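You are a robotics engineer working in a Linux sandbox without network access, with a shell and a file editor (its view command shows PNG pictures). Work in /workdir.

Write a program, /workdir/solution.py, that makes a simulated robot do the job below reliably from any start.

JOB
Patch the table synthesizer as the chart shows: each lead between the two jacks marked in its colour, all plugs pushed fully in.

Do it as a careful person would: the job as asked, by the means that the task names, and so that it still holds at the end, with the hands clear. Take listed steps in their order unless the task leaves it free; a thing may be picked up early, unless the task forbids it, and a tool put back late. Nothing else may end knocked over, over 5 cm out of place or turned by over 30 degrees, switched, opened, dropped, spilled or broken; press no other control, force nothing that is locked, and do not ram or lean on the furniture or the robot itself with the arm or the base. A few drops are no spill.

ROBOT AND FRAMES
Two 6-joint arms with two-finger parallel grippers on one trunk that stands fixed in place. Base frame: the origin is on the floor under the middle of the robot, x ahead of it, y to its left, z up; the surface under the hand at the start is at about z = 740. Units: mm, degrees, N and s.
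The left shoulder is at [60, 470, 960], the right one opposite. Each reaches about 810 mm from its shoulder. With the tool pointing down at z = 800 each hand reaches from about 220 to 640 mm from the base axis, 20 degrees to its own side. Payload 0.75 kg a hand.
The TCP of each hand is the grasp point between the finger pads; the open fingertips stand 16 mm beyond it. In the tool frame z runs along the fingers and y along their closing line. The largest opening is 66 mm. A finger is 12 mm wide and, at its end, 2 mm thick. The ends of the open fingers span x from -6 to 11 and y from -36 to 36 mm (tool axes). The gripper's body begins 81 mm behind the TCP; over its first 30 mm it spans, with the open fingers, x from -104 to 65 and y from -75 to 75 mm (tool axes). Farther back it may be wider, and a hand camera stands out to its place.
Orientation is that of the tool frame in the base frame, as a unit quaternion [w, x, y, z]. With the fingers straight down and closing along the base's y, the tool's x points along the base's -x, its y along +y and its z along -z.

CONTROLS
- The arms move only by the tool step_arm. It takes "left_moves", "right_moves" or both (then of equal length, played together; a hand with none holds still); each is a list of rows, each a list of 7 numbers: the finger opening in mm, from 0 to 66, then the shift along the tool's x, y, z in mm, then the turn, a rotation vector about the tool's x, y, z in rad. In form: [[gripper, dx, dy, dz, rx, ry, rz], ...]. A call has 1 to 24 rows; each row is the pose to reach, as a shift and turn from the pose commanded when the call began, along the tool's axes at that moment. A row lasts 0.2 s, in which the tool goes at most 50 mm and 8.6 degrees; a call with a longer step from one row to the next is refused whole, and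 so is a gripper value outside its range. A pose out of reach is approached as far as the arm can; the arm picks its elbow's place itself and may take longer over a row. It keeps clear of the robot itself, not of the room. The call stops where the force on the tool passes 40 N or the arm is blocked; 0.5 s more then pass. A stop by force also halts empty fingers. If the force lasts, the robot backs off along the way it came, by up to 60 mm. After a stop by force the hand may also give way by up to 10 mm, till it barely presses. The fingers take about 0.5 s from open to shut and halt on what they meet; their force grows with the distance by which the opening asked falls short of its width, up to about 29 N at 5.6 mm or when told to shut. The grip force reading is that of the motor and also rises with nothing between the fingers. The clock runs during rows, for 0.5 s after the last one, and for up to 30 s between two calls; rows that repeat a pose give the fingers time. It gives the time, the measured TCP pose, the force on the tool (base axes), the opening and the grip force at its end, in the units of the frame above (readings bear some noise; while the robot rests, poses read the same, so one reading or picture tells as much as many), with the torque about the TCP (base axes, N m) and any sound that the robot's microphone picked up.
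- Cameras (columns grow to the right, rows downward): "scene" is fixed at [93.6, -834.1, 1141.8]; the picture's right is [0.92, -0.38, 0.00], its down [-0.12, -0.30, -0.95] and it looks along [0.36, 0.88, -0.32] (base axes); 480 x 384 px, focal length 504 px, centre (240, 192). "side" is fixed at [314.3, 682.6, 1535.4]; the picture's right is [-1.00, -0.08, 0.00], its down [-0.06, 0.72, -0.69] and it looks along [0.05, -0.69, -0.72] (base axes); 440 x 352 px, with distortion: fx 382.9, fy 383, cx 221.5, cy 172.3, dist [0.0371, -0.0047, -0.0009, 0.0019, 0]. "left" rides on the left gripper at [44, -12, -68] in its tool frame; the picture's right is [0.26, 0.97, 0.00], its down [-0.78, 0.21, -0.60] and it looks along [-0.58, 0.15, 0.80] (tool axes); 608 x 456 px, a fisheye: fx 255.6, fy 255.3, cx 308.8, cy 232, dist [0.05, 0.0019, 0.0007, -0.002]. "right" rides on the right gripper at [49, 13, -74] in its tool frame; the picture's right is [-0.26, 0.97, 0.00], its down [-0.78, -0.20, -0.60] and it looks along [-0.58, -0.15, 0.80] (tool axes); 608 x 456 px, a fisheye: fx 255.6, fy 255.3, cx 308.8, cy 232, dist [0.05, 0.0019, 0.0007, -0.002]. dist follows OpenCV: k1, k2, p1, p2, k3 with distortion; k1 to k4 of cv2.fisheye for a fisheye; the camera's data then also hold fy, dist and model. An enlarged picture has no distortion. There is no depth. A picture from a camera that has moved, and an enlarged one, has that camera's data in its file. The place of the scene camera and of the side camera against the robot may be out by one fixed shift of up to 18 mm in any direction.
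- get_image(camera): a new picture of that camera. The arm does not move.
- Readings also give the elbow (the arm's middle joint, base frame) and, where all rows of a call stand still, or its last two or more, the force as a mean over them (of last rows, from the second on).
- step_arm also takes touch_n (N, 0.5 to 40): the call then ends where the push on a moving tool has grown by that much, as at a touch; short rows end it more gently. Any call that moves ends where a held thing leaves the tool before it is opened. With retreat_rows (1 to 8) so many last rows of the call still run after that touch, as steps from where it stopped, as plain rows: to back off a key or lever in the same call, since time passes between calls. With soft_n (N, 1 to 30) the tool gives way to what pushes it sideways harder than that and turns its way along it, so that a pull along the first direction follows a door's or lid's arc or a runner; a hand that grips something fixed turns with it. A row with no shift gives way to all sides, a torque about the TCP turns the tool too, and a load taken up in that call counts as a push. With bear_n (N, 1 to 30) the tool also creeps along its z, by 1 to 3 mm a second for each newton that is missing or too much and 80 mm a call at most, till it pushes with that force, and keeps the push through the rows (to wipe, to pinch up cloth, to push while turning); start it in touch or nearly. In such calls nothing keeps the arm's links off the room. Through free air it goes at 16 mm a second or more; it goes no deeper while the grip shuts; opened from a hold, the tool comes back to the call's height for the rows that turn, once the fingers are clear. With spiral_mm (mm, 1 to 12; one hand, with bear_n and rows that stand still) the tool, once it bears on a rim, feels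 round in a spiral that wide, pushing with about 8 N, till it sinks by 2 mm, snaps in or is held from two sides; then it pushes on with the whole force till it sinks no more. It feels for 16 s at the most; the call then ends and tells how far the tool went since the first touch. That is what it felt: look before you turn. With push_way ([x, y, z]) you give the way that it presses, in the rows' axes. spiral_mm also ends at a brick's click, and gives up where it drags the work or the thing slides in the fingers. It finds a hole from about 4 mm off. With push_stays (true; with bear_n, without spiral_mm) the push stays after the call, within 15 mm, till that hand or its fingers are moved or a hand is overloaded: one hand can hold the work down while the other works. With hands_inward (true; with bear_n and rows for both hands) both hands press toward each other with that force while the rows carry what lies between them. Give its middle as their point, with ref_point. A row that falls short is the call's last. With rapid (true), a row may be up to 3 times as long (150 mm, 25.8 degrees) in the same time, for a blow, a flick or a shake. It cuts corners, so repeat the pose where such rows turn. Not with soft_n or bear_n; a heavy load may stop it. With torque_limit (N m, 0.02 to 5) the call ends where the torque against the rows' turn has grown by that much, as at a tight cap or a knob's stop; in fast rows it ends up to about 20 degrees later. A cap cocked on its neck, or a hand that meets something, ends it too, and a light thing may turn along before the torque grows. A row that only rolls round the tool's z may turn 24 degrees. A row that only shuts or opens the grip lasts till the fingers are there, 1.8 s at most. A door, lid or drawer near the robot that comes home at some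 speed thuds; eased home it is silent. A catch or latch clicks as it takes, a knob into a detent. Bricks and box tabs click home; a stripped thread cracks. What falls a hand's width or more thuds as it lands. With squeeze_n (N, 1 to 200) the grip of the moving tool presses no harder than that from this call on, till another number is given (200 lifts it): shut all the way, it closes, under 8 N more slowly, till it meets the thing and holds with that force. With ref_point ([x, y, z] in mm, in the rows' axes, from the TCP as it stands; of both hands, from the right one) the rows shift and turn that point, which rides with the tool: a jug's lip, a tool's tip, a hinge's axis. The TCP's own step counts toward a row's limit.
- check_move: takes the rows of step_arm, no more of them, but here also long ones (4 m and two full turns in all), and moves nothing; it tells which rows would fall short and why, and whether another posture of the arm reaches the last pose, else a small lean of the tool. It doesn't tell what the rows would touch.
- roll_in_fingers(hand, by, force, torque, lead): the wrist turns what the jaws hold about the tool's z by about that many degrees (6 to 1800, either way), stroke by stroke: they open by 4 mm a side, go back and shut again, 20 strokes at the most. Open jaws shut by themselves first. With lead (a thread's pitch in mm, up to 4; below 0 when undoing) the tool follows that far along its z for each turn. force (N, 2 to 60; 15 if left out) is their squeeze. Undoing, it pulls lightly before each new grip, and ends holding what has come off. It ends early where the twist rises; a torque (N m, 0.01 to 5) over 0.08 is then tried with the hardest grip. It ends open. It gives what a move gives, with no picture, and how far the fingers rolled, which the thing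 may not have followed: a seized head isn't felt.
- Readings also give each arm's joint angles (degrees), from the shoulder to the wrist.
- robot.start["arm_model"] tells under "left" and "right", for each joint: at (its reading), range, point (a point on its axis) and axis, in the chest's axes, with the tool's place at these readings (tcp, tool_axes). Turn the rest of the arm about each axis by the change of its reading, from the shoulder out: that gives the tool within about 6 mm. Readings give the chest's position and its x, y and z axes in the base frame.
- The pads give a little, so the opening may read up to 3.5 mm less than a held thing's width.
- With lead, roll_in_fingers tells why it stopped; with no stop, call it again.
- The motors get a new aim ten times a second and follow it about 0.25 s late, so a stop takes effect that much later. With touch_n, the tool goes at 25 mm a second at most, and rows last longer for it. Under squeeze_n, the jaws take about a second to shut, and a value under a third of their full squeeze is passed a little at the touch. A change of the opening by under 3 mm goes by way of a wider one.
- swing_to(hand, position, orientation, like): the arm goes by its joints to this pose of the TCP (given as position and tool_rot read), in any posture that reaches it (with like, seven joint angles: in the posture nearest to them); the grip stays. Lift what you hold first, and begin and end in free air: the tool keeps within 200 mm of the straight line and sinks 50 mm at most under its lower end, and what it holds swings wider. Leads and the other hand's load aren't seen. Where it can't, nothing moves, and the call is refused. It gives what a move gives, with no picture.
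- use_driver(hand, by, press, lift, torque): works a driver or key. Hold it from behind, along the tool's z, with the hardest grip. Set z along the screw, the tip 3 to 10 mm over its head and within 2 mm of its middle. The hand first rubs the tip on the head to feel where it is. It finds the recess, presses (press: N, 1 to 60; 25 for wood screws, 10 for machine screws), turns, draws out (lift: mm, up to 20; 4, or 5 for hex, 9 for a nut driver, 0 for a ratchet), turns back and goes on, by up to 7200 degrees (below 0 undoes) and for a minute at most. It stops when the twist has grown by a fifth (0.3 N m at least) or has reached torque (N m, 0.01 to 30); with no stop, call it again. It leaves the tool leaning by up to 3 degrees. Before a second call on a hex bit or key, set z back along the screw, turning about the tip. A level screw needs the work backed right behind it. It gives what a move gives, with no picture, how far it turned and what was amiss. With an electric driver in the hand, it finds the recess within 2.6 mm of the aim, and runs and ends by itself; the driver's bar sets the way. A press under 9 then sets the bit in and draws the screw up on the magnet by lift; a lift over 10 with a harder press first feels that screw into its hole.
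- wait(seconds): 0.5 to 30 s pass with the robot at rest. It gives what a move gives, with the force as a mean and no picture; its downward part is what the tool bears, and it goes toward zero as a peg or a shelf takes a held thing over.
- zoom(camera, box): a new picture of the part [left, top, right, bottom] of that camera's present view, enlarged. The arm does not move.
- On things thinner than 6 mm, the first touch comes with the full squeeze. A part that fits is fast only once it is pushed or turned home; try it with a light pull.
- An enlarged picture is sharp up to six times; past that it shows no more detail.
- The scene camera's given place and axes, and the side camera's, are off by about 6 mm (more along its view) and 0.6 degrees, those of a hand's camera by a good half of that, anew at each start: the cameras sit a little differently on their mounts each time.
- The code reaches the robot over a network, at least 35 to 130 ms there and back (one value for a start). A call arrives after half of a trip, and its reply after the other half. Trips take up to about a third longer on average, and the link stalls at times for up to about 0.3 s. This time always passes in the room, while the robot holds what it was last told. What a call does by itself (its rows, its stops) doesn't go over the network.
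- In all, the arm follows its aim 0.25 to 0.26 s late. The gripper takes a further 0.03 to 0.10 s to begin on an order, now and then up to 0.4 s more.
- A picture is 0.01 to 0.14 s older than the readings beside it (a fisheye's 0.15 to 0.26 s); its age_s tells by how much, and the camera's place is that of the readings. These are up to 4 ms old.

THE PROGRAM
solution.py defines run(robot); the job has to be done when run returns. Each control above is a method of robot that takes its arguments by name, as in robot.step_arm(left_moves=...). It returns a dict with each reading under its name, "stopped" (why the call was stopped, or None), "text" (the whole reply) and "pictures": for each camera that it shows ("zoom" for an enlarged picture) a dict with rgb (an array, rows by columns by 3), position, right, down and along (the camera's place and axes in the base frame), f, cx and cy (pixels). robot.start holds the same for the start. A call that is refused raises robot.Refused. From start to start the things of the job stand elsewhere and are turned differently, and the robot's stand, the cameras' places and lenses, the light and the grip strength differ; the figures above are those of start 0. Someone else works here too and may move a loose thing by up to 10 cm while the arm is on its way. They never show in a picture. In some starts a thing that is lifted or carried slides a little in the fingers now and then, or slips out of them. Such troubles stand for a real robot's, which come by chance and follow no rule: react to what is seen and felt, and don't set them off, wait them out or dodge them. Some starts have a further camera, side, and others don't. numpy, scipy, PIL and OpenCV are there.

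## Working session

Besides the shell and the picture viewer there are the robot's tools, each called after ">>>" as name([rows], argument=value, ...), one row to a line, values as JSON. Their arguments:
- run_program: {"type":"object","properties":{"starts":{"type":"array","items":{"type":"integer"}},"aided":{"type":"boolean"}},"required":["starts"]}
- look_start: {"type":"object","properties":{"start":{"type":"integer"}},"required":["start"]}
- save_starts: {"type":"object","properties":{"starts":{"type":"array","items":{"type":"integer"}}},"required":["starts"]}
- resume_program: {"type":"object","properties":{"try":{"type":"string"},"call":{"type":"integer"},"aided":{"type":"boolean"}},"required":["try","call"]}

Start 0 reads:
clock: 0.0
left_position: [340.8, 96.9, 1000.7]
left_tool_rot: [-0.004, 0.0, 1.0, 0.005]
left_wrist_force: [0.4, -0.4, -0.7]
left_ft_torque: [0.0, 0.01, 0.0]
left_finger_gap: 66.0
left_finger_force: 0.0
left_joint angles: [53.0, 22.5, 0.0, 70.1, 0.0, 88.1, 53.0]
left_elbow: [161.9, 334.0, 1214.0]
right_position: [306.5, -178.1, 1083.8]
right_tool_rot: [-0.002, 0.0, 1.0, -0.003]
right_wrist_force: [-0.1, 0.1, -0.1]
right_ft_torque: [-0.04, 0.06, 0.01]
right_finger_gap: 66.0
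right_finger_force: 0.0
right_joint angles: [49.9, 5.0, 0.0, 79.3, 0.0, 96.3, 49.8]
right_elbow: [115.2, -404.9, 1254.0]
chest position: [0.2, -0.2, 960.1]
chest axes: [[1.0, 0.0, 0.0], [0.0, 1.0, 0.0], [0.0, 0.0, 1.0]]
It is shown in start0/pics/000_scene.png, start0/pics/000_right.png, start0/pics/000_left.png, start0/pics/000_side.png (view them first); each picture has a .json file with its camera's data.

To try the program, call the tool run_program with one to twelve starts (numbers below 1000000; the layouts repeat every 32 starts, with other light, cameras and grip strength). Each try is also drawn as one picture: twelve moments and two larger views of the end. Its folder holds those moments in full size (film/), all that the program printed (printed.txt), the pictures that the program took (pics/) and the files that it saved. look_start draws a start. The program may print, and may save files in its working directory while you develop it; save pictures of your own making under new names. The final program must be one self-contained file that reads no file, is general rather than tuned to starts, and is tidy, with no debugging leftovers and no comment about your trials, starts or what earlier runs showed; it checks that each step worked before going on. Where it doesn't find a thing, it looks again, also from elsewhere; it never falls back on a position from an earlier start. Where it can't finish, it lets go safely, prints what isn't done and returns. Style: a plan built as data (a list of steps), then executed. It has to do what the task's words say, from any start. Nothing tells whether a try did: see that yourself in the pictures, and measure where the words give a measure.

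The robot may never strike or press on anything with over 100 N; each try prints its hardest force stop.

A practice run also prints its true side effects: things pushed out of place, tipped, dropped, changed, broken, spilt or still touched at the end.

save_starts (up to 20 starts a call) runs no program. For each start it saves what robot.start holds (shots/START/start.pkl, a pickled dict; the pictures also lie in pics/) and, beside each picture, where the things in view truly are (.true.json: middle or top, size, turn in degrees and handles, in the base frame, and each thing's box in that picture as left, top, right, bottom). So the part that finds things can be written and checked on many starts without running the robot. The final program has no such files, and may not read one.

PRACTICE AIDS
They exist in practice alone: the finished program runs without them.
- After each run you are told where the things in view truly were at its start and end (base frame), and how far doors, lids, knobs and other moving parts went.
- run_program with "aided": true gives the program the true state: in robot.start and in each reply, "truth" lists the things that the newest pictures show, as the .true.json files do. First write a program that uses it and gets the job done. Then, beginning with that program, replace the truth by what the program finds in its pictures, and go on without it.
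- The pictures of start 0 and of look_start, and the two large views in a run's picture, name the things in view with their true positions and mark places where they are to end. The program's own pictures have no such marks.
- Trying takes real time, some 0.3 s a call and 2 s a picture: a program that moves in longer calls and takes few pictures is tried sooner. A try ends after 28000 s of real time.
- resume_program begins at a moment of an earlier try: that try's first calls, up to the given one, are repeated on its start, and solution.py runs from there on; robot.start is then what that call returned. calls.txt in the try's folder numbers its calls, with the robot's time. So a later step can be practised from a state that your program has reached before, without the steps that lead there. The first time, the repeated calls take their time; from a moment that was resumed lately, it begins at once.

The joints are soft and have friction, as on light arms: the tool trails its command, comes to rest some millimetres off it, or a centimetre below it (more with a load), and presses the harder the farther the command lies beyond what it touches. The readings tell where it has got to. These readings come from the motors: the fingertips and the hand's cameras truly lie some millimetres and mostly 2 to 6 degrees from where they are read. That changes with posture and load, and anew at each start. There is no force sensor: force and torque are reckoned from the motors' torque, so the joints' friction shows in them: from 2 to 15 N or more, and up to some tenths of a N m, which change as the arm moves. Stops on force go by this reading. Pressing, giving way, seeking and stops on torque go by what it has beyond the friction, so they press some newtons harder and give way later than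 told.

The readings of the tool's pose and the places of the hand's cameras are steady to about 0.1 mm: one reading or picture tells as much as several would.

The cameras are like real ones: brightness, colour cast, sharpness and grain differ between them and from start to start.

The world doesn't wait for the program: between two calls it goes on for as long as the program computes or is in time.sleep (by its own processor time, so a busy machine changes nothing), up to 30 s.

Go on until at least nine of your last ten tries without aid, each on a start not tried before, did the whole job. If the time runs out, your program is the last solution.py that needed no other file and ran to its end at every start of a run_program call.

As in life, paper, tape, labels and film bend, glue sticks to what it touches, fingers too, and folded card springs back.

```bash
cd /workdir; ls -laR . | head -50; for f in start0/pics/*.json; do echo $f; cat $f; echo; done; nproc; python3 -V
```

```text
.:
total 16
drwxr-xr-x  4 agent agent 4096 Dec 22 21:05 .
drwxr-xr-x 22 root  root  4096 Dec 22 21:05 ..
drwxr-xr-x  2 agent agent 4096 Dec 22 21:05 pics
drwxr-xr-x  3 agent agent 4096 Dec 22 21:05 start0

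./pics:
total 8
drwxr-xr-x 2 agent agent 4096 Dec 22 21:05 .
drwxr-xr-x 4 agent agent 4096 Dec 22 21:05 ..

./start0:
total 12
drwxr-xr-x 3 agent agent 4096 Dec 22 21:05 .
drwxr-xr-x 4 agent agent 4096 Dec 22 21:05 ..
drwxr-xr-x 2 agent agent 4096 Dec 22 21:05 pics

./start0/pics:
total 1388
drwxr-xr-x 2 agent agent   4096 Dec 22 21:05 .
drwxr-xr-x 3 agent agent   4096 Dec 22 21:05 ..
-rw-r--r-- 1 agent agent    268 Jan  1  1970 000_left.json
-rw-r--r-- 1 agent agent 447768 Jan  1  1970 000_left.png
-rw-r--r-- 1 agent agent    272 Jan  1  1970 000_right.json
-rw-r--r-- 1 agent agent 361666 Jan  1  1970 000_right.png
-rw-r--r-- 1 agent agent    196 Jan  1  1970 000_scene.json
-rw-r--r-- 1 agent agent 297411 Jan  1  1970 000_scene.png
-rw-r--r-- 1 agent agent    274 Jan  1  1970 000_side.json
-rw-r--r-- 1 agent agent 279488 Jan  1  1970 000_side.png
start0/pics/000_left.json
{"position": [296.2, 85.2, 1068.3], "right": [-0.2555, 0.9667, 0.0131], "down": [0.7808, 0.1982, 0.5924], "along": [0.5702, 0.1616, -0.8054], "f": 255.6, "cx": 308.8, "cy": 232.0, "fy": 255.3, "dist": [0.05, 0.0019, 0.0007, -0.002], "model": "fisheye", "age_s": 0.195}
start0/pics/000_right.json
{"position": [257.4, -165.1, 1158.1], "right": [0.2555, 0.9668, -0.0078], "down": [0.7791, -0.2011, 0.5938], "along": [0.5725, -0.1578, -0.8045], "f": 255.6, "cx": 308.8, "cy": 232.0, "fy": 255.3, "dist": [0.05, 0.0019, 0.0007, -0.002], "model": "fisheye", "age_s": 0.221}
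start0/pics/000_scene.json
{"position": [93.6, -834.1, 1141.8], "right": [0.9244, -0.3815, 0.0], "down": [-0.1228, -0.2976, -0.9468], "along": [0.3612, 0.8752, -0.3219], "f": 503.5, "cx": 240.0, "cy": 192.0, "age_s": 0.092}
start0/pics/000_side.json
{"position": [314.3, 682.6, 1535.4], "right": [-0.997, -0.0778, 0.0], "down": [-0.056, 0.7182, -0.6936], "along": [0.0539, -0.6915, -0.7203], "f": 382.9, "cx": 221.5, "cy": 172.3, "fy": 383.0, "dist": [0.0371, -0.0047, -0.0009, 0.0019, 0], "model": "radial", "age_s": 0.101}
2
Python 3.13.15
```

View /workdir/start0/pics/000_scene.png

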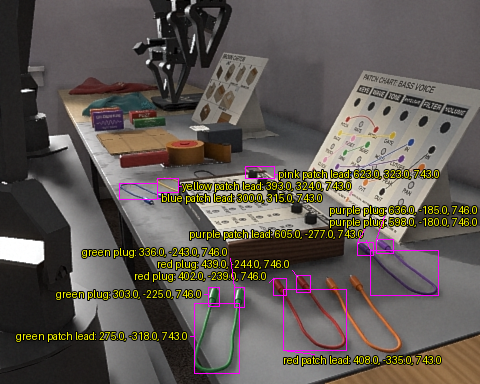

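View /workdir/start0/pics/000_right.png

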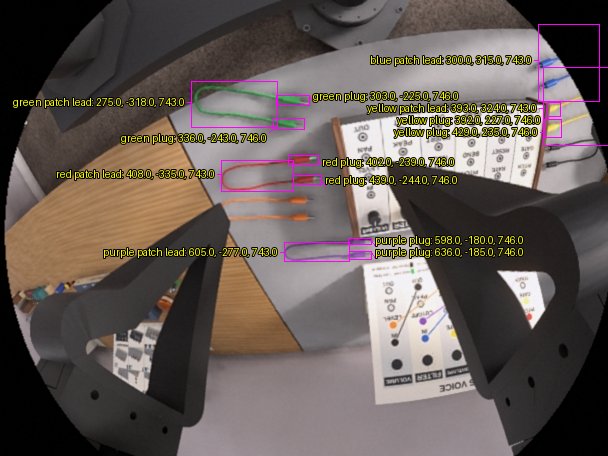

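View /workdir/start0/pics/000_left.png

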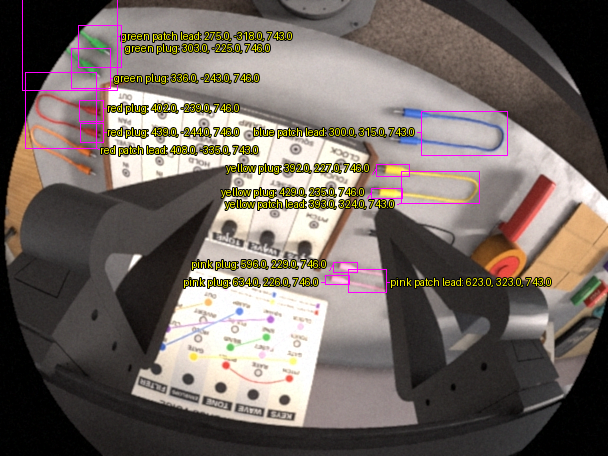

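View /workdir/start0/pics/000_side.png

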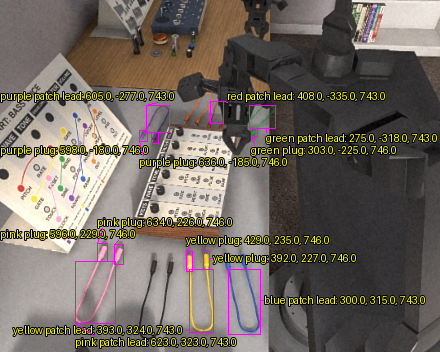

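>>> save_starts(starts=[0,1,2,3,4,5,6,7,8,9,10,11,12,13,14,15,16,17,18,19])

```text
shots/0: start.pkl, pics/000_scene.true.json, pics/000_right.true.json, pics/000_left.true.json, pics/000_side.true.json
shots/1: start.pkl, pics/000_scene.true.json, pics/000_right.true.json, pics/000_left.true.json, pics/000_side.true.json
shots/2: start.pkl, pics/000_scene.true.json, pics/000_right.true.json, pics/000_left.true.json, pics/000_side.true.json
shots/3: start.pkl, pics/000_scene.true.json, pics/000_right.true.json, pics/000_left.true.json, pics/000_side.true.json
shots/4: start.pkl, pics/000_scene.true.json, pics/000_right.true.json, pics/000_left.true.json, pics/000_side.true.json
shots/5: start.pkl, pics/000_scene.true.json, pics/000_right.true.json, pics/000_left.true.json, pics/000_side.true.json
shots/6: start.pkl, pics/000_scene.true.json, pics/000_right.true.json, pics/000_left.true.json, pics/000_side.true.json
shots/7: start.pkl, pics/000_scene.true.json, pics/000_right.true.json, pics/000_left.true.json, pics/000_side.true.json
shots/8: start.pkl, pics/000_scene.true.json, pics/000_right.true.json, pics/000_left.true.json, pics/000_side.true.json
shots/9: start.pkl, pics/000_scene.true.json, pics/000_right.true.json, pics/000_left.true.json, pics/000_side.true.json
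shots/10: start.pkl, pics/000_scene.true.json, pics/000_right.true.json, pics/000_left.true.json, pics/000_side.true.json
shots/11: start.pkl, pics/000_scene.true.json, pics/000_right.true.json, pics/000_left.true.json, pics/000_side.true.json
shots/12: start.pkl, pics/000_scene.true.json, pics/000_right.true.json, pics/000_left.true.json, pics/000_side.true.json
shots/13: start.pkl, pics/000_scene.true.json, pics/000_right.true.json, pics/000_left.true.json, pics/000_side.true.json
shots/14: start.pkl, pics/000_scene.true.json, pics/000_right.true.json, pics/000_left.true.json, pics/000_side.true.json
shots/15: start.pkl, pics/000_scene.true.json, pics/000_right.true.json, pics/000_left.true.json, pics/000_side.true.json
shots/16: start.pkl, pics/000_scene.true.json, pics/000_right.true.json, pics/000_left.true.json, pics/000_side.true.json
shots/17: start.pkl, pics/000_scene.true.json, pics/000_right.true.json, pics/000_left.true.json, pics/000_side.true.json
shots/18: start.pkl, pics/000_scene.true.json, pics/000_right.true.json, pics/000_left.true.json, pics/000_side.true.json
shots/19: start.pkl, pics/000_scene.true.json, pics/000_right.true.json, pics/000_left.true.json, pics/000_side.true.json
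```

>>> look_start(start=1)

```text
clock: 0.0
left_position: [364.2, 288.6, 1057.2]
left_tool_rot: [-0.004, 0.0, 1.0, 0.003]
left_wrist_force: [0.7, 0.1, -0.4]
left_ft_torque: [0.02, 0.0, -0.02]
left_finger_gap: 66.0
left_finger_force: 0.1
left_joint angles: [30.9, -0.6, 0.0, 91.3, -0.1, 90.0, 30.8]
left_elbow: [108.1, 441.1, 1261.1]
right_position: [339.1, -100.5, 1022.9]
right_tool_rot: [-0.003, -0.002, 1.0, -0.006]
right_wrist_force: [0.0, -0.4, 0.2]
right_ft_torque: [0.02, 0.03, 0.02]
right_finger_gap: 66.0
right_finger_force: 0.0
right_joint angles: [52.9, 21.6, 0.0, 67.4, 0.0, 91.9, 52.8]
right_elbow: [159.8, -338.0, 1217.1]
chest position: [0.0, -0.1, 960.0]
chest axes: [[1.0, 0.0004, 0.0], [-0.0004, 1.0, 0.0], [0.0, 0.0, 1.0]]
pictures: runs/002_start1/pics/000_scene.png, runs/002_start1/pics/000_right.png, runs/002_start1/pics/000_left.png, runs/002_start1/pics/000_side.png
```

>>> save_starts(starts=[20,21,22,23,24,25,26,27,28,29,30,31])

```text
shots/20: start.pkl, pics/000_scene.true.json, pics/000_right.true.json, pics/000_left.true.json, pics/000_side.true.json
shots/21: start.pkl, pics/000_scene.true.json, pics/000_right.true.json, pics/000_left.true.json, pics/000_side.true.json
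shots/22: start.pkl, pics/000_scene.true.json, pics/000_right.true.json, pics/000_left.true.json, pics/000_side.true.json
shots/23: start.pkl, pics/000_scene.true.json, pics/000_right.true.json, pics/000_left.true.json, pics/000_side.true.json
shots/24: start.pkl, pics/000_scene.true.json, pics/000_right.true.json, pics/000_left.true.json, pics/000_side.true.json
shots/25: start.pkl, pics/000_scene.true.json, pics/000_right.true.json, pics/000_left.true.json, pics/000_side.true.json
shots/26: start.pkl, pics/000_scene.true.json, pics/000_right.true.json, pics/000_left.true.json, pics/000_side.true.json
shots/27: start.pkl, pics/000_scene.true.json, pics/000_right.true.json, pics/000_left.true.json, pics/000_side.true.json
shots/28: start.pkl, pics/000_scene.true.json, pics/000_right.true.json, pics/000_left.true.json, pics/000_side.true.json
shots/29: start.pkl, pics/000_scene.true.json, pics/000_right.true.json, pics/000_left.true.json, pics/000_side.true.json
shots/30: start.pkl, pics/000_scene.true.json, pics/000_right.true.json, pics/000_left.true.json, pics/000_side.true.json
shots/31: start.pkl, pics/000_scene.true.json, pics/000_right.true.json, pics/000_left.true.json, pics/000_side.true.json
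```

```bash
cd /workdir; ls shots/0 shots/0/pics; for f in shots/0/pics/*.true.json; do echo $f; cat $f; echo; done | cut -c1-6000; python3 -c "
import pickle
d=pickle.load(open('shots/0/start.pkl','rb'))
for k,v in d.items():
    if k=='pictures':
        for c,p in v.items(): print(c,{a:(b if a!='rgb' else b.shape) for a,b in p.items()})
    else: print(k,v)
"; pip list 2>/dev/null
```

```text
shots/0:
pics
start.pkl

shots/0/pics:
000_left.json
000_left.png
000_left.true.json
000_right.json
000_right.png
000_right.true.json
000_scene.json
000_scene.png
000_scene.true.json
000_side.json
000_side.png
000_side.true.json
shots/0/pics/000_left.true.json
{"time_s": 0.0, "things": [{"name": "red patch lead", "centre": [408.0, -335.0, 743.0], "corners": [[387.0, -388.0, 742.0], [413.0, -395.0, 742.0], [437.0, -266.0, 746.0], [399.0, -262.0, 746.0]], "top_z": 746.0, "box": [25, 72, 96, 148]}, {"name": "red plug", "centre": [402.0, -239.0, 746.0], "size": [12.0, 12.0, 50.0], "yaw": 121.0, "tilt": 90, "foot_top_z": [740.0, 752.0], "box": [79, 100, 103, 121]}, {"name": "red plug", "centre": [439.0, -244.0, 746.0], "size": [12.0, 12.0, 50.0], "yaw": 13.0, "tilt": 90, "foot_top_z": [740.0, 752.0], "box": [80, 123, 103, 142]}, {"name": "yellow patch lead", "centre": [393.0, 324.0, 743.0], "corners": [[365.0, 377.0, 742.0], [388.0, 250.0, 746.0], [425.0, 257.0, 746.0], [397.0, 381.0, 742.0]], "top_z": 746.0, "box": [401, 171, 479, 203]}, {"name": "yellow plug", "centre": [392.0, 227.0, 746.0], "size": [12.0, 12.0, 50.0], "yaw": 44.0, "tilt": 90, "foot_top_z": [740.0, 752.0], "box": [376, 164, 409, 176]}, {"name": "yellow plug", "centre": [429.0, 235.0, 746.0], "size": [12.0, 12.0, 50.0], "yaw": 144.0, "tilt": 90, "foot_top_z": [740.0, 752.0], "box": [371, 188, 402, 198]}, {"name":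 "pink patch lead", "centre": [623.0, 323.0, 743.0], "corners": [[598.0, 252.0, 746.0], [636.0, 249.0, 746.0], [643.0, 382.0, 742.0], [614.0, 385.0, 742.0]], "top_z": 746.0, "box": [348, 269, 386, 292]}, {"name": "pink plug", "centre": [596.0, 229.0, 746.0], "size": [12.0, 12.0, 50.0], "yaw": 10.0, "tilt": 90, "foot_top_z": [740.0, 752.0], "box": [333, 262, 357, 272]}, {"name": "pink plug", "centre": [634.0, 226.0, 746.0], "size": [12.0, 12.0, 50.0], "yaw": 157.0, "tilt": 90, "foot_top_z": [740.0, 752.0], "box": [325, 275, 349, 284]}, {"name": "green patch lead", "centre": [275.0, -318.0, 743.0], "corners": [[234.0, -364.0, 742.0], [264.0, -377.0, 742.0], [326.0, -264.0, 746.0], [292.0, -246.0, 746.0]], "top_z": 746.0, "box": [22, -22, 117, 90]}, {"name": "green plug", "centre": [303.0, -225.0, 746.0], "size": [12.0, 12.0, 50.0], "yaw": -23.0, "tilt": 90, "foot_top_z": [740.0, 752.0], "box": [78, 25, 121, 67]}, {"name": "green plug", "centre": [336.0, -243.0, 746.0], "size": [12.0, 12.0, 50.0], "yaw": 107.0, "tilt": 90, "foot_top_z": [740.0, 752.0], "box": [71, 48, 110, 88]}, {"name": "purple patch lead", "centre": [605.0, -277.0, 743.0], "corners": [[587.0, -336.0, 742.0], [612.0, -339.0, 742.0], [633.0, -208.0, 746.0], [595.0, -203.0, 746.0]], "top_z": 746.0}, {"name": "purple plug", "centre": [598.0, -180.0, 746.0], "size": [12.0, 12.0, 50.0], "yaw": 149.0, "tilt": 90, "foot_top_z": [740.0, 752.0]}, {"name": "purple plug", "centre": [636.0, -185.0, 746.0], "size": [12.0, 12.0, 50.0], "yaw": 14.0, "tilt": 90, "foot_top_z": [740.0, 752.0]}, {"name": "blue patch lead", "centre": [300.0, 315.0, 743.0], "corners": [[270.0, 370.0, 742.0], [301.0, 240.0, 746.0], [338.0, 250.0, 746.0], [298.0, 378.0, 742.0]], "top_z": 746.0, "box": [421, 111, 507, 155]}]}
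shots/0/pics/000_right.true.json
{"time_s": 0.0, "things": [{"name": "red patch lead", "centre": [408.0, -335.0, 743.0], "corners": [[387.0, -388.0, 742.0], [413.0, -395.0, 742.0], [437.0, -266.0, 746.0], [399.0, -262.0, 746.0]], "top_z": 746.0, "box": [221, 160, 293, 191]}, {"name": "red plug", "centre": [402.0, -239.0, 746.0], "size": [12.0, 12.0, 50.0], "yaw": 121.0, "tilt": 90, "foot_top_z": [740.0, 752.0], "box": [288, 155, 318, 164]}, {"name": "red plug", "centre": [439.0, -244.0, 746.0], "size": [12.0, 12.0, 50.0], "yaw": 13.0, "tilt": 90, "foot_top_z": [740.0, 752.0], "box": [293, 175, 321, 184]}, {"name": "yellow patch lead", "centre": [393.0, 324.0, 743.0], "corners": [[365.0, 377.0, 742.0], [388.0, 250.0, 746.0], [425.0, 257.0, 746.0], [397.0, 381.0, 742.0]], "top_z": 746.0, "box": [543, 67, 609, 145]}, {"name": "yellow plug", "centre": [392.0, 227.0, 746.0], "size": [12.0, 12.0, 50.0], "yaw": 44.0, "tilt": 90, "foot_top_z": [740.0, 752.0], "box": [547, 102, 560, 116]}, {"name": "yellow plug", "centre": [429.0, 235.0, 746.0], "size": [12.0, 12.0, 50.0], "yaw": 144.0, "tilt": 90, "foot_top_z": [740.0, 752.0], "box": [544, 119, 561, 137]}, {"name": "pink patch lead", "centre": [623.0, 323.0, 743.0], "corners": [[598.0, 252.0, 746.0], [636.0, 249.0, 746.0], [643.0, 382.0, 742.0], [614.0, 385.0, 742.0]], "top_z": 746.0}, {"name": "pink plug", "centre": [596.0, 229.0, 746.0], "size": [12.0, 12.0, 50.0], "yaw": 10.0, "tilt": 90, "foot_top_z": [740.0, 752.0]}, {"name": "pink plug", "centre": [634.0, 226.0, 746.0], "size": [12.0, 12.0, 50.0], "yaw": 157.0, "tilt": 90, "foot_top_z": [740.0, 752.0]}, {"name": "green patch lead", "centre": [275.0, -318.0, 743.0], "corners": [[234.0, -364.0, 742.0], [264.0, -377.0, 742.0], [326.0, -264.0, 746.0], [292.0, -246.0, 746.0]],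 "top_z": 746.0, "box": [191, 81, 277, 127]}, {"name": "green plug", "centre": [303.0, -225.0, 746.0], "size": [12.0, 12.0, 50.0], "yaw": -23.0, "tilt": 90, "foot_top_z": [740.0, 752.0], "box": [276, 95, 309, 105]}, {"name": "green plug", "centre": [336.0, -243.0, 746.0], "size": [12.0, 12.0, 50.0], "yaw": 107.0, "tilt": 90, "foot_top_z": [740.0, 752.0], "box": [273, 118, 304, 129]}, {"name": "purple patch lead", "centre": [605.0, -277.0, 743.0], "corners": [[587.0, -336.0, 742.0], [612.0, -339.0, 742.0], [633.0, -208.0, 746.0], [595.0, -203.0, 746.0]], "top_z": 746.0, "box": [284, 242, 349, 261]}, {"name": "purple plug", "centre": [598.0, -180.0, 746.0], "size": [12.0, 12.0, 50.0], "yaw": 149.0, "tilt": 90, "foot_top_z": [740.0, 752.0], "box": [348, 238, 371, 244]}, {"name": "purple plug", "centre": [636.0, -185.0, 746.0], "size": [12.0, 12.0, 50.0], "yaw": 14.0, "tilt": 90, "foot_top_z": [740.0, 752.0], "box": [349, 251, 371, 259]}, {"name": "blue patch lead", "centre": [300.0, 315.0, 743.0], "corners": [[270.0, 370.0, 742.0], [301.0, 240.0, 746.0], [338.0, 250.0, 746.0], [298.0, 378.0, 742.0]], "top_z": 746.0, "box": [538, 24, 599, 101]}]}
shots/0/pics/000_scene.true.json
{"time_s": 0.0, "things": [{"name": "red patch lead", "centre": [408.0, -335.0, 743.0], "corners": [[387.0, -388.0, 742.0], [413.0, -395.0, 742.0], [437.0, -266.0, 746.0], [399.0, -262.0, 746.0]], "top_z": 746.0, "box": [283, 289, 346, 350]}, {"name": "red plug", "centre": [402.0, -239.0, 746.0], "size": [12.0, 12.0, 50.0], "yaw": 121.0, "tilt": 90, "foot_top_z": [740.0, 752.0], "box": [273, 278, 286, 295]}, {"name": "red plug", "centre": [439.0, -244.0, 746.0], "size": [12.0, 12.0, 50.0], "yaw": 13.0, "tilt": 90, "foot_top_z": [740.0, 752.0], "box": [296, 275, 310, 292]}, {"name": "yellow patch lead",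 "centre": [393.0, 324.0, 743.0], "corners": [[365.0, 377.0, 742.0], [388.0, 250.0, 746.0], [425.0, 257.0, 746.0], [397.0, 381.0, 742.0]], "top_z": 746.0, "box": [157, 178, 178, 192]}, {"name": "yellow plug", "centre": [392.0, 227.0, 746.0], "size": [12.0, 12.0, 50.0], "yaw": 44.0, "tilt": 90, "foot_top_z": [740.0, 752.0]}, {"name": "yellow plug", "centre": [429.0, 235.0, 746.0], "size": [12.0, 12.0, 50.0], "yaw": 144.0, "tilt": 90, "foot_top_z": [740.0, 752.0]}, {"name": "pink patch lead", "centre": [623.0, 323.0, 743.0], "corners": [[598.0, 252.0, 746.0], [636.0, 249.0, 746.0], [643.0, 382.0, 742.0], [614.0, 385.0, 742.0]], "top_z": 746.0, "box": [245, 166, 274, 178]}, {"name": "pink plug", "centre": [596.0, 229.0, 746.0], "size": [12.0, 12.0, 50.0], "yaw": 10.0, "tilt": 90, "foot_top_z": [740.0, 752.0]}, {"name": "pink plug", "centre": [634.0, 226.0, 746.0], "size": [12.0, 12.0, 50.0], "yaw": 157.0, "tilt": 90, "foot_top_z": [740.0, 752.0]}, {"name": "green patch lead", "centre": [275.0, -318.0, 743.0], "corners": [[234.0, -364.0, 742.0], [264.0, -377.0, 742.0], [326.0, -264.0, 746.0], [292.0, -246.0, 746.0]], "top_z": 746.0, "box": [194, 303, 239, 373]}, {"name": "green plug", "centre": [303.0, -225.0, 746.0], "size": [12.0, 12.0, 50.0], "yaw": -23.0, "tilt": 90, "foot_top_z": [740.0, 752.0], "box": [208, 287, 219, 306]}, {"name": "green plug", "centre": [336.0, -243.0, 746.0], "size": [12.0, 12.0, 50.0], "yaw": 107.0, "tilt": 90, "foot_top_z": [740.0, 752.0], "box": [234, 287, 244, 307]}, {"name": "purple patch lead", "centre": [605.0, -277.0, 743.0], "corners": [[587.0, -336.0, 742.0], [612.0, -339.0, 742.0], [633.0, -208.0, 746.0], [595.0, -203.0, 746.0]], "top_z": 746.0, "box": [370, 250, 438, 295]}, {"name": "purple plug", "centre": [598.0, -180.0, 746.0], "size":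 [12.0, 12.0, 50.0], "yaw": 149.0, "tilt": 90, "foot_top_z": [740.0, 752.0], "box": [357, 242, 373, 255]}, {"name": "purple plug", "centre": [636.0, -185.0, 746.0], "size": [12.0, 12.0, 50.0], "yaw": 14.0, "tilt": 90, "foot_top_z": [740.0, 752.0], "box": [376, 239, 393, 253]}, {"name": "blue patch lead", "centre": [300.0, 315.0, 743.0], "corners": [[270.0, 370.0, 742.0], [301.0, 240.0, 746.0], [338.0, 250.0, 746.0], [298.0, 378.0, 742.0]], "top_z": 746.0, "box": [119, 183, 157, 199]}]}
shots/0/pics/000_side.true.json
{"time_s": 0.0, "things": [{"name": "red patch lead", "centre": [408.0, -335.0, 743.0], "corners": [[387.0, -388.0, 742.0], [413.0, -395.0, 742.0], [437.0, -266.0, 746.0], [399.0, -262.0, 746.0]], "top_z": 746.0, "box": [210, 101, 223, 123]}, {"name": "red plug", "centre": [402.0, -239.0, 746.0], "size": [12.0, 12.0, 50.0], "yaw": 121.0, "tilt": 90, "foot_top_z": [740.0, 752.0]}, {"name": "red plug", "centre": [439.0, -244.0, 746.0], "size": [12.0, 12.0, 50.0], "yaw": 13.0, "tilt": 90, "foot_top_z": [740.0, 752.0]}, {"name": "yellow patch lead", "centre": [393.0, 324.0, 743.0], "corners": [[365.0, 377.0, 742.0], [388.0, 250.0, 746.0], [425.0, 257.0, 746.0], [397.0, 381.0, 742.0]], "top_z": 746.0, "box": [189, 269, 213, 332]}, {"name": "yellow plug", "centre": [392.0, 227.0, 746.0], "size": [12.0, 12.0, 50.0], "yaw": 44.0, "tilt": 90, "foot_top_z": [740.0, 752.0], "box": [203, 251, 209, 269]}, {"name": "yellow plug", "centre": [429.0, 235.0, 746.0], "size": [12.0, 12.0, 50.0], "yaw": 144.0, "tilt": 90, "foot_top_z": [740.0, 752.0], "box": [186, 251, 192, 271]}, {"name": "pink patch lead", "centre": [623.0, 323.0, 743.0], "corners": [[598.0, 252.0, 746.0], [636.0, 249.0, 746.0], [643.0, 382.0, 742.0], [614.0, 385.0, 742.0]], "top_z": 746.0, "box": [75, 261, 115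, 323]}, {"name": "pink plug", "centre": [596.0, 229.0, 746.0], "size": [12.0, 12.0, 50.0], "yaw": 10.0, "tilt": 90, "foot_top_z": [740.0, 752.0], "box": [114, 244, 123, 264]}, {"name": "pink plug", "centre": [634.0, 226.0, 746.0], "size": [12.0, 12.0, 50.0], "yaw": 157.0, "tilt": 90, "foot_top_z": [740.0, 752.0], "box": [97, 243, 107, 261]}, {"name": "green patch lead", "centre": [275.0, -318.0, 743.0], "corners": [[234.0, -364.0, 742.0], [264.0, -377.0, 742.0], [326.0, -264.0, 746.0], [292.0, -246.0, 746.0]], "top_z": 746.0, "box": [249, 105, 275, 128]}, {"name": "green plug", "centre": [303.0, -225.0, 746.0], "size": [12.0, 12.0, 50.0], "yaw": -23.0, "tilt": 90, "foot_top_z": [740.0, 752.0], "box": [251, 128, 257, 136]}, {"name": "green plug", "centre": [336.0, -243.0, 746.0], "size": [12.0, 12.0, 50.0], "yaw": 107.0, "tilt": 90, "foot_top_z": [740.0, 752.0]}, {"name": "purple patch lead", "centre": [605.0, -277.0, 743.0], "corners": [[587.0, -336.0, 742.0], [612.0, -339.0, 742.0], [633.0, -208.0, 746.0], [595.0, -203.0, 746.0]], "top_z": 746.0, "box": [146, 105, 169, 132]}, {"name": "purple plug", "centre": [598.0, -180.0, 746.0], "size": [12.0, 12.0, 50.0], "yaw": 149.0, "tilt": 90, "foot_top_z": [740.0, 752.0], "box": [151, 132, 158, 143]}, {"name": "purple plug", "centre": [636.0, -185.0, 746.0], "size": [12.0, 12.0, 50.0], "yaw": 14.0, "tilt": 90, "foot_top_z": [740.0, 752.0], "box": [139, 130, 147, 141]}, {"name": "blue patch lead", "centre": [300.0, 315.0, 743.0], "corners": [[270.0, 370.0, 742.0], [301.0, 240.0, 746.0], [338.0, 250.0, 746.0], [298.0, 378.0, 742.0]], "top_z": 746.0, "box": [228, 269, 260, 334]}]}
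stopped None
text clock: 0.0
left_position: [340.8, 96.9, 1000.7]
left_tool_rot: [-0.004, 0.0, 1.0, 0.005]
left_wrist_force: [0.4, -0.4, -0.7]
left_ft_torque: [0.0, 0.01, 0.0]
left_finger_gap: 66.0
left_finger_force: 0.0
left_joint angles: [53.0, 22.5, 0.0, 70.1, 0.0, 88.1, 53.0]
left_elbow: [161.9, 334.0, 1214.0]
right_position: [306.5, -178.1, 1083.8]
right_tool_rot: [-0.002, 0.0, 1.0, -0.003]
right_wrist_force: [-0.1, 0.1, -0.1]
right_ft_torque: [-0.04, 0.06, 0.01]
right_finger_gap: 66.0
right_finger_force: 0.0
right_joint angles: [49.9, 5.0, 0.0, 79.3, 0.0, 96.3, 49.8]
right_elbow: [115.2, -404.9, 1254.0]
chest position: [0.2, -0.2, 960.1]
chest axes: [[1.0, 0.0, 0.0], [0.0, 1.0, 0.0], [0.0, 0.0, 1.0]]
clock 0.0
left_position [340.8, 96.9, 1000.7]
left_tool_rot [-0.004, 0.0, 1.0, 0.005]
left_wrist_force [0.4, -0.4, -0.7]
left_ft_torque [0.0, 0.01, 0.0]
left_finger_gap 66.0
left_finger_force 0.0
left_joint angles [53.0, 22.5, 0.0, 70.1, 0.0, 88.1, 53.0]
left_elbow [161.9, 334.0, 1214.0]
right_position [306.5, -178.1, 1083.8]
right_tool_rot [-0.002, 0.0, 1.0, -0.003]
right_wrist_force [-0.1, 0.1, -0.1]
right_ft_torque [-0.04, 0.06, 0.01]
right_finger_gap 66.0
right_finger_force 0.0
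right_joint angles [49.9, 5.0, 0.0, 79.3, 0.0, 96.3, 49.8]
right_elbow [115.2, -404.9, 1254.0]
chest position [0.2, -0.2, 960.1]
chest axes [[1.0, 0.0, 0.0], [0.0, 1.0, 0.0], [0.0, 0.0, 1.0]]
scene {'position': array([  93.6, -834.1, 1141.8]), 'right': array([ 0.9244, -0.3815,  0.    ]), 'down': array([-0.1228, -0.2976, -0.9468]), 'along': array([ 0.3612,  0.8752, -0.3219]), 'f': 503.5, 'cx': 240.0, 'cy': 192.0, 'age_s': 0.092, 'rgb': (384, 480, 3)}
right {'position': array([ 257.4, -165.1, 1158.1]), 'right': array([ 0.2555,  0.9668, -0.0078]), 'down': array([ 0.7791, -0.2011,  0.5938]), 'along': array([ 0.5725, -0.1578, -0.8045]), 'f': 255.6, 'cx': 308.8, 'cy': 232.0, 'fy': 255.3, 'dist': array([ 0.05  ,  0.0019,  0.0007, -0.002 ]), 'model': 'fisheye', 'age_s': 0.221, 'rgb': (456, 608, 3)}
left {'position': array([ 296.2,   85.2, 1068.3]), 'right': array([-0.2555,  0.9667,  0.0131]), 'down': array([0.7808, 0.1982, 0.5924]), 'along': array([ 0.5702,  0.1616, -0.8054]), 'f': 255.6, 'cx': 308.8, 'cy': 232.0, 'fy': 255.3, 'dist': array([ 0.05  ,  0.0019,  0.0007, -0.002 ]), 'model': 'fisheye', 'age_s': 0.195, 'rgb': (456, 608, 3)}
side {'position': array([ 314.3,  682.6, 1535.4]), 'right': array([-0.997 , -0.0778,  0.    ]), 'down': array([-0.056 ,  0.7182, -0.6936]), 'along': array([ 0.0539, -0.6915, -0.7203]), 'f': 382.9, 'cx': 221.5, 'cy': 172.3, 'fy': 383.0, 'dist': array([ 0.0371, -0.0047, -0.0009,  0.0019,  0.    ]), 'model': 'radial', 'age_s': 0.101, 'rgb': (352, 440, 3)}
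arm_model {'left': {'at': [53.04, 22.54, 0.01, 70.13, 0.03, 88.1, 52.98], 'range': [[-175.0, 175.0], [-104.0, 70.0], [0.0, 0.0], [2.0, 178.0], [-175.0, 175.0], [-105.0, 126.0], [-175.0, 175.0]], 'point': [[60.0, 470.0, -48.0], [60.0, 470.0, 0.0], [60.0, 470.0, 0.0], [162.2, 334.1, 254.2], [282.3, 174.5, 244.9], [342.4, 94.7, 240.2], [341.5, 95.8, 135.5]], 'axis': [[0.0, 0.0, -1.0], [0.7991, 0.6012, 0.0], [0.0, 0.0, 0.0], [0.7991, 0.6012, 0.0], [-0.6006, 0.7982, 0.0467], [0.7991, 0.6012, -0.0005], [0.0085, -0.0105, 0.9999]], 'slides': [False, False, False, False, False, False, False], 'tcp': [340.8, 96.8, 40.5], 'tool_axes': [[-1.0, 0.0003, 0.0077], [0.0003, 0.9999, 0.0105], [-0.0077, 0.0105, -0.9999]]}, 'right': {'at': [49.86, 4.99, 0.0, 79.29, -0.01, 96.26, 49.78], 'range': [[-175.0, 175.0], [-104.0, 70.0], [0.0, 0.0], [2.0, 178.0], [-175.0, 175.0], [-105.0, 126.0], [-175.0, 175.0]], 'point': [[60.0, -470.0, -48.1], [60.0, -470.0, 0.0], [60.0, -470.0, 0.0], [115.1, -404.7, 293.7], [243.4, -252.6, 313.6], [307.5, -176.5, 323.6], [306.9, -177.3, 218.8]], 'axis': [[0.0, 0.0, 1.0], [-0.7645, 0.6447, 0.0], [0.0, 0.0, 0.0], [-0.7645, 0.6447, 0.0], [0.6414, 0.7607, 0.0996], [-0.7645, 0.6447, -0.0001], [-0.0061, -0.0074, -1.0]], 'slides': [False, False, False, False, False, False, False], 'tcp': [306.4, -178.0, 123.8], 'tool_axes': [[-1.0, -0.0006, 0.0053], [-0.0006, 1.0, -0.0074], [-0.0053, -0.0074, -1.0]]}}
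```

```bash
cd /workdir; pip list 2>/dev/null; python3 -c "
import cv2, scipy, numpy; print(cv2.__version__, scipy.__version__, numpy.__version__)
try:
  import torch; print(torch.__version__)
except Exception as e: print(e)
try:
  import matplotlib; print(matplotlib.__version__)
except Exception as e: print(e)
"; free -g; df -h .; which gcc g++
mkdir -p dev view; cat > dev/mont.py <<'E'
import sys,cv2,numpy as np
def mont(files,out,cols=3,scale=1.0,labels=None):
    ims=[cv2.imread(f) if isinstance(f,str) else f for f in files]
    ims=[i if i is not None else np.zeros((100,100,3),np.uint8) for i in ims]
    ims=[cv2.resize(i,None,fx=scale,fy=scale,interpolation=cv2.INTER_CUBIC if scale>1 else cv2.INTER_AREA) for i in ims]
    h=max(i.shape[0] for i in ims);w=max(i.shape[1] for i in ims)
    rows=(len(ims)+cols-1)//cols
    M=np.zeros((rows*h,cols*w,3),np.uint8)
    for k,i in enumerate(ims):
        r,c=divmod(k,cols);M[r*h:r*h+i.shape[0],c*w:c*w+i.shape[1]]=i
        lab=labels[k] if labels else (files[k][-28:] if isinstance(files[k],str) else str(k))
        cv2.putText(M,lab,(c*w+3,r*h+14),0,0.45,(0,255,255),1)
    cv2.imwrite(out,M)
if __name__=='__main__':
    mont(sys.argv[4:],sys.argv[1],int(sys.argv[2]),float(sys.argv[3]))
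E
python3 dev/mont.py view/a.png 4 1 shots/{0,1,2,3,4,5,6,7,8,9,10,11}/pics/000_scene.png
python3 dev/mont.py view/b.png 2 1.6 shots/0/pics/000_{scene,side,left,right}.png
```

```text
4.12.0 1.16.1 2.3.5
No module named 'torch'
No module named 'matplotlib'
               total        used        free      shared  buff/cache   available
Mem:               3           0           3           0           0           3
Swap:              0           0           0
Filesystem      Size  Used Avail Use% Mounted on
/dev/vda        252G  1.5G   80G   2% /which: no gcc in (/usr/local/sbin:/usr/local/bin:/usr/sbin:/usr/bin:/sbin:/bin)
which: no g++ in (/usr/local/sbin:/usr/local/bin:/usr/sbin:/usr/bin:/sbin:/bin)
```

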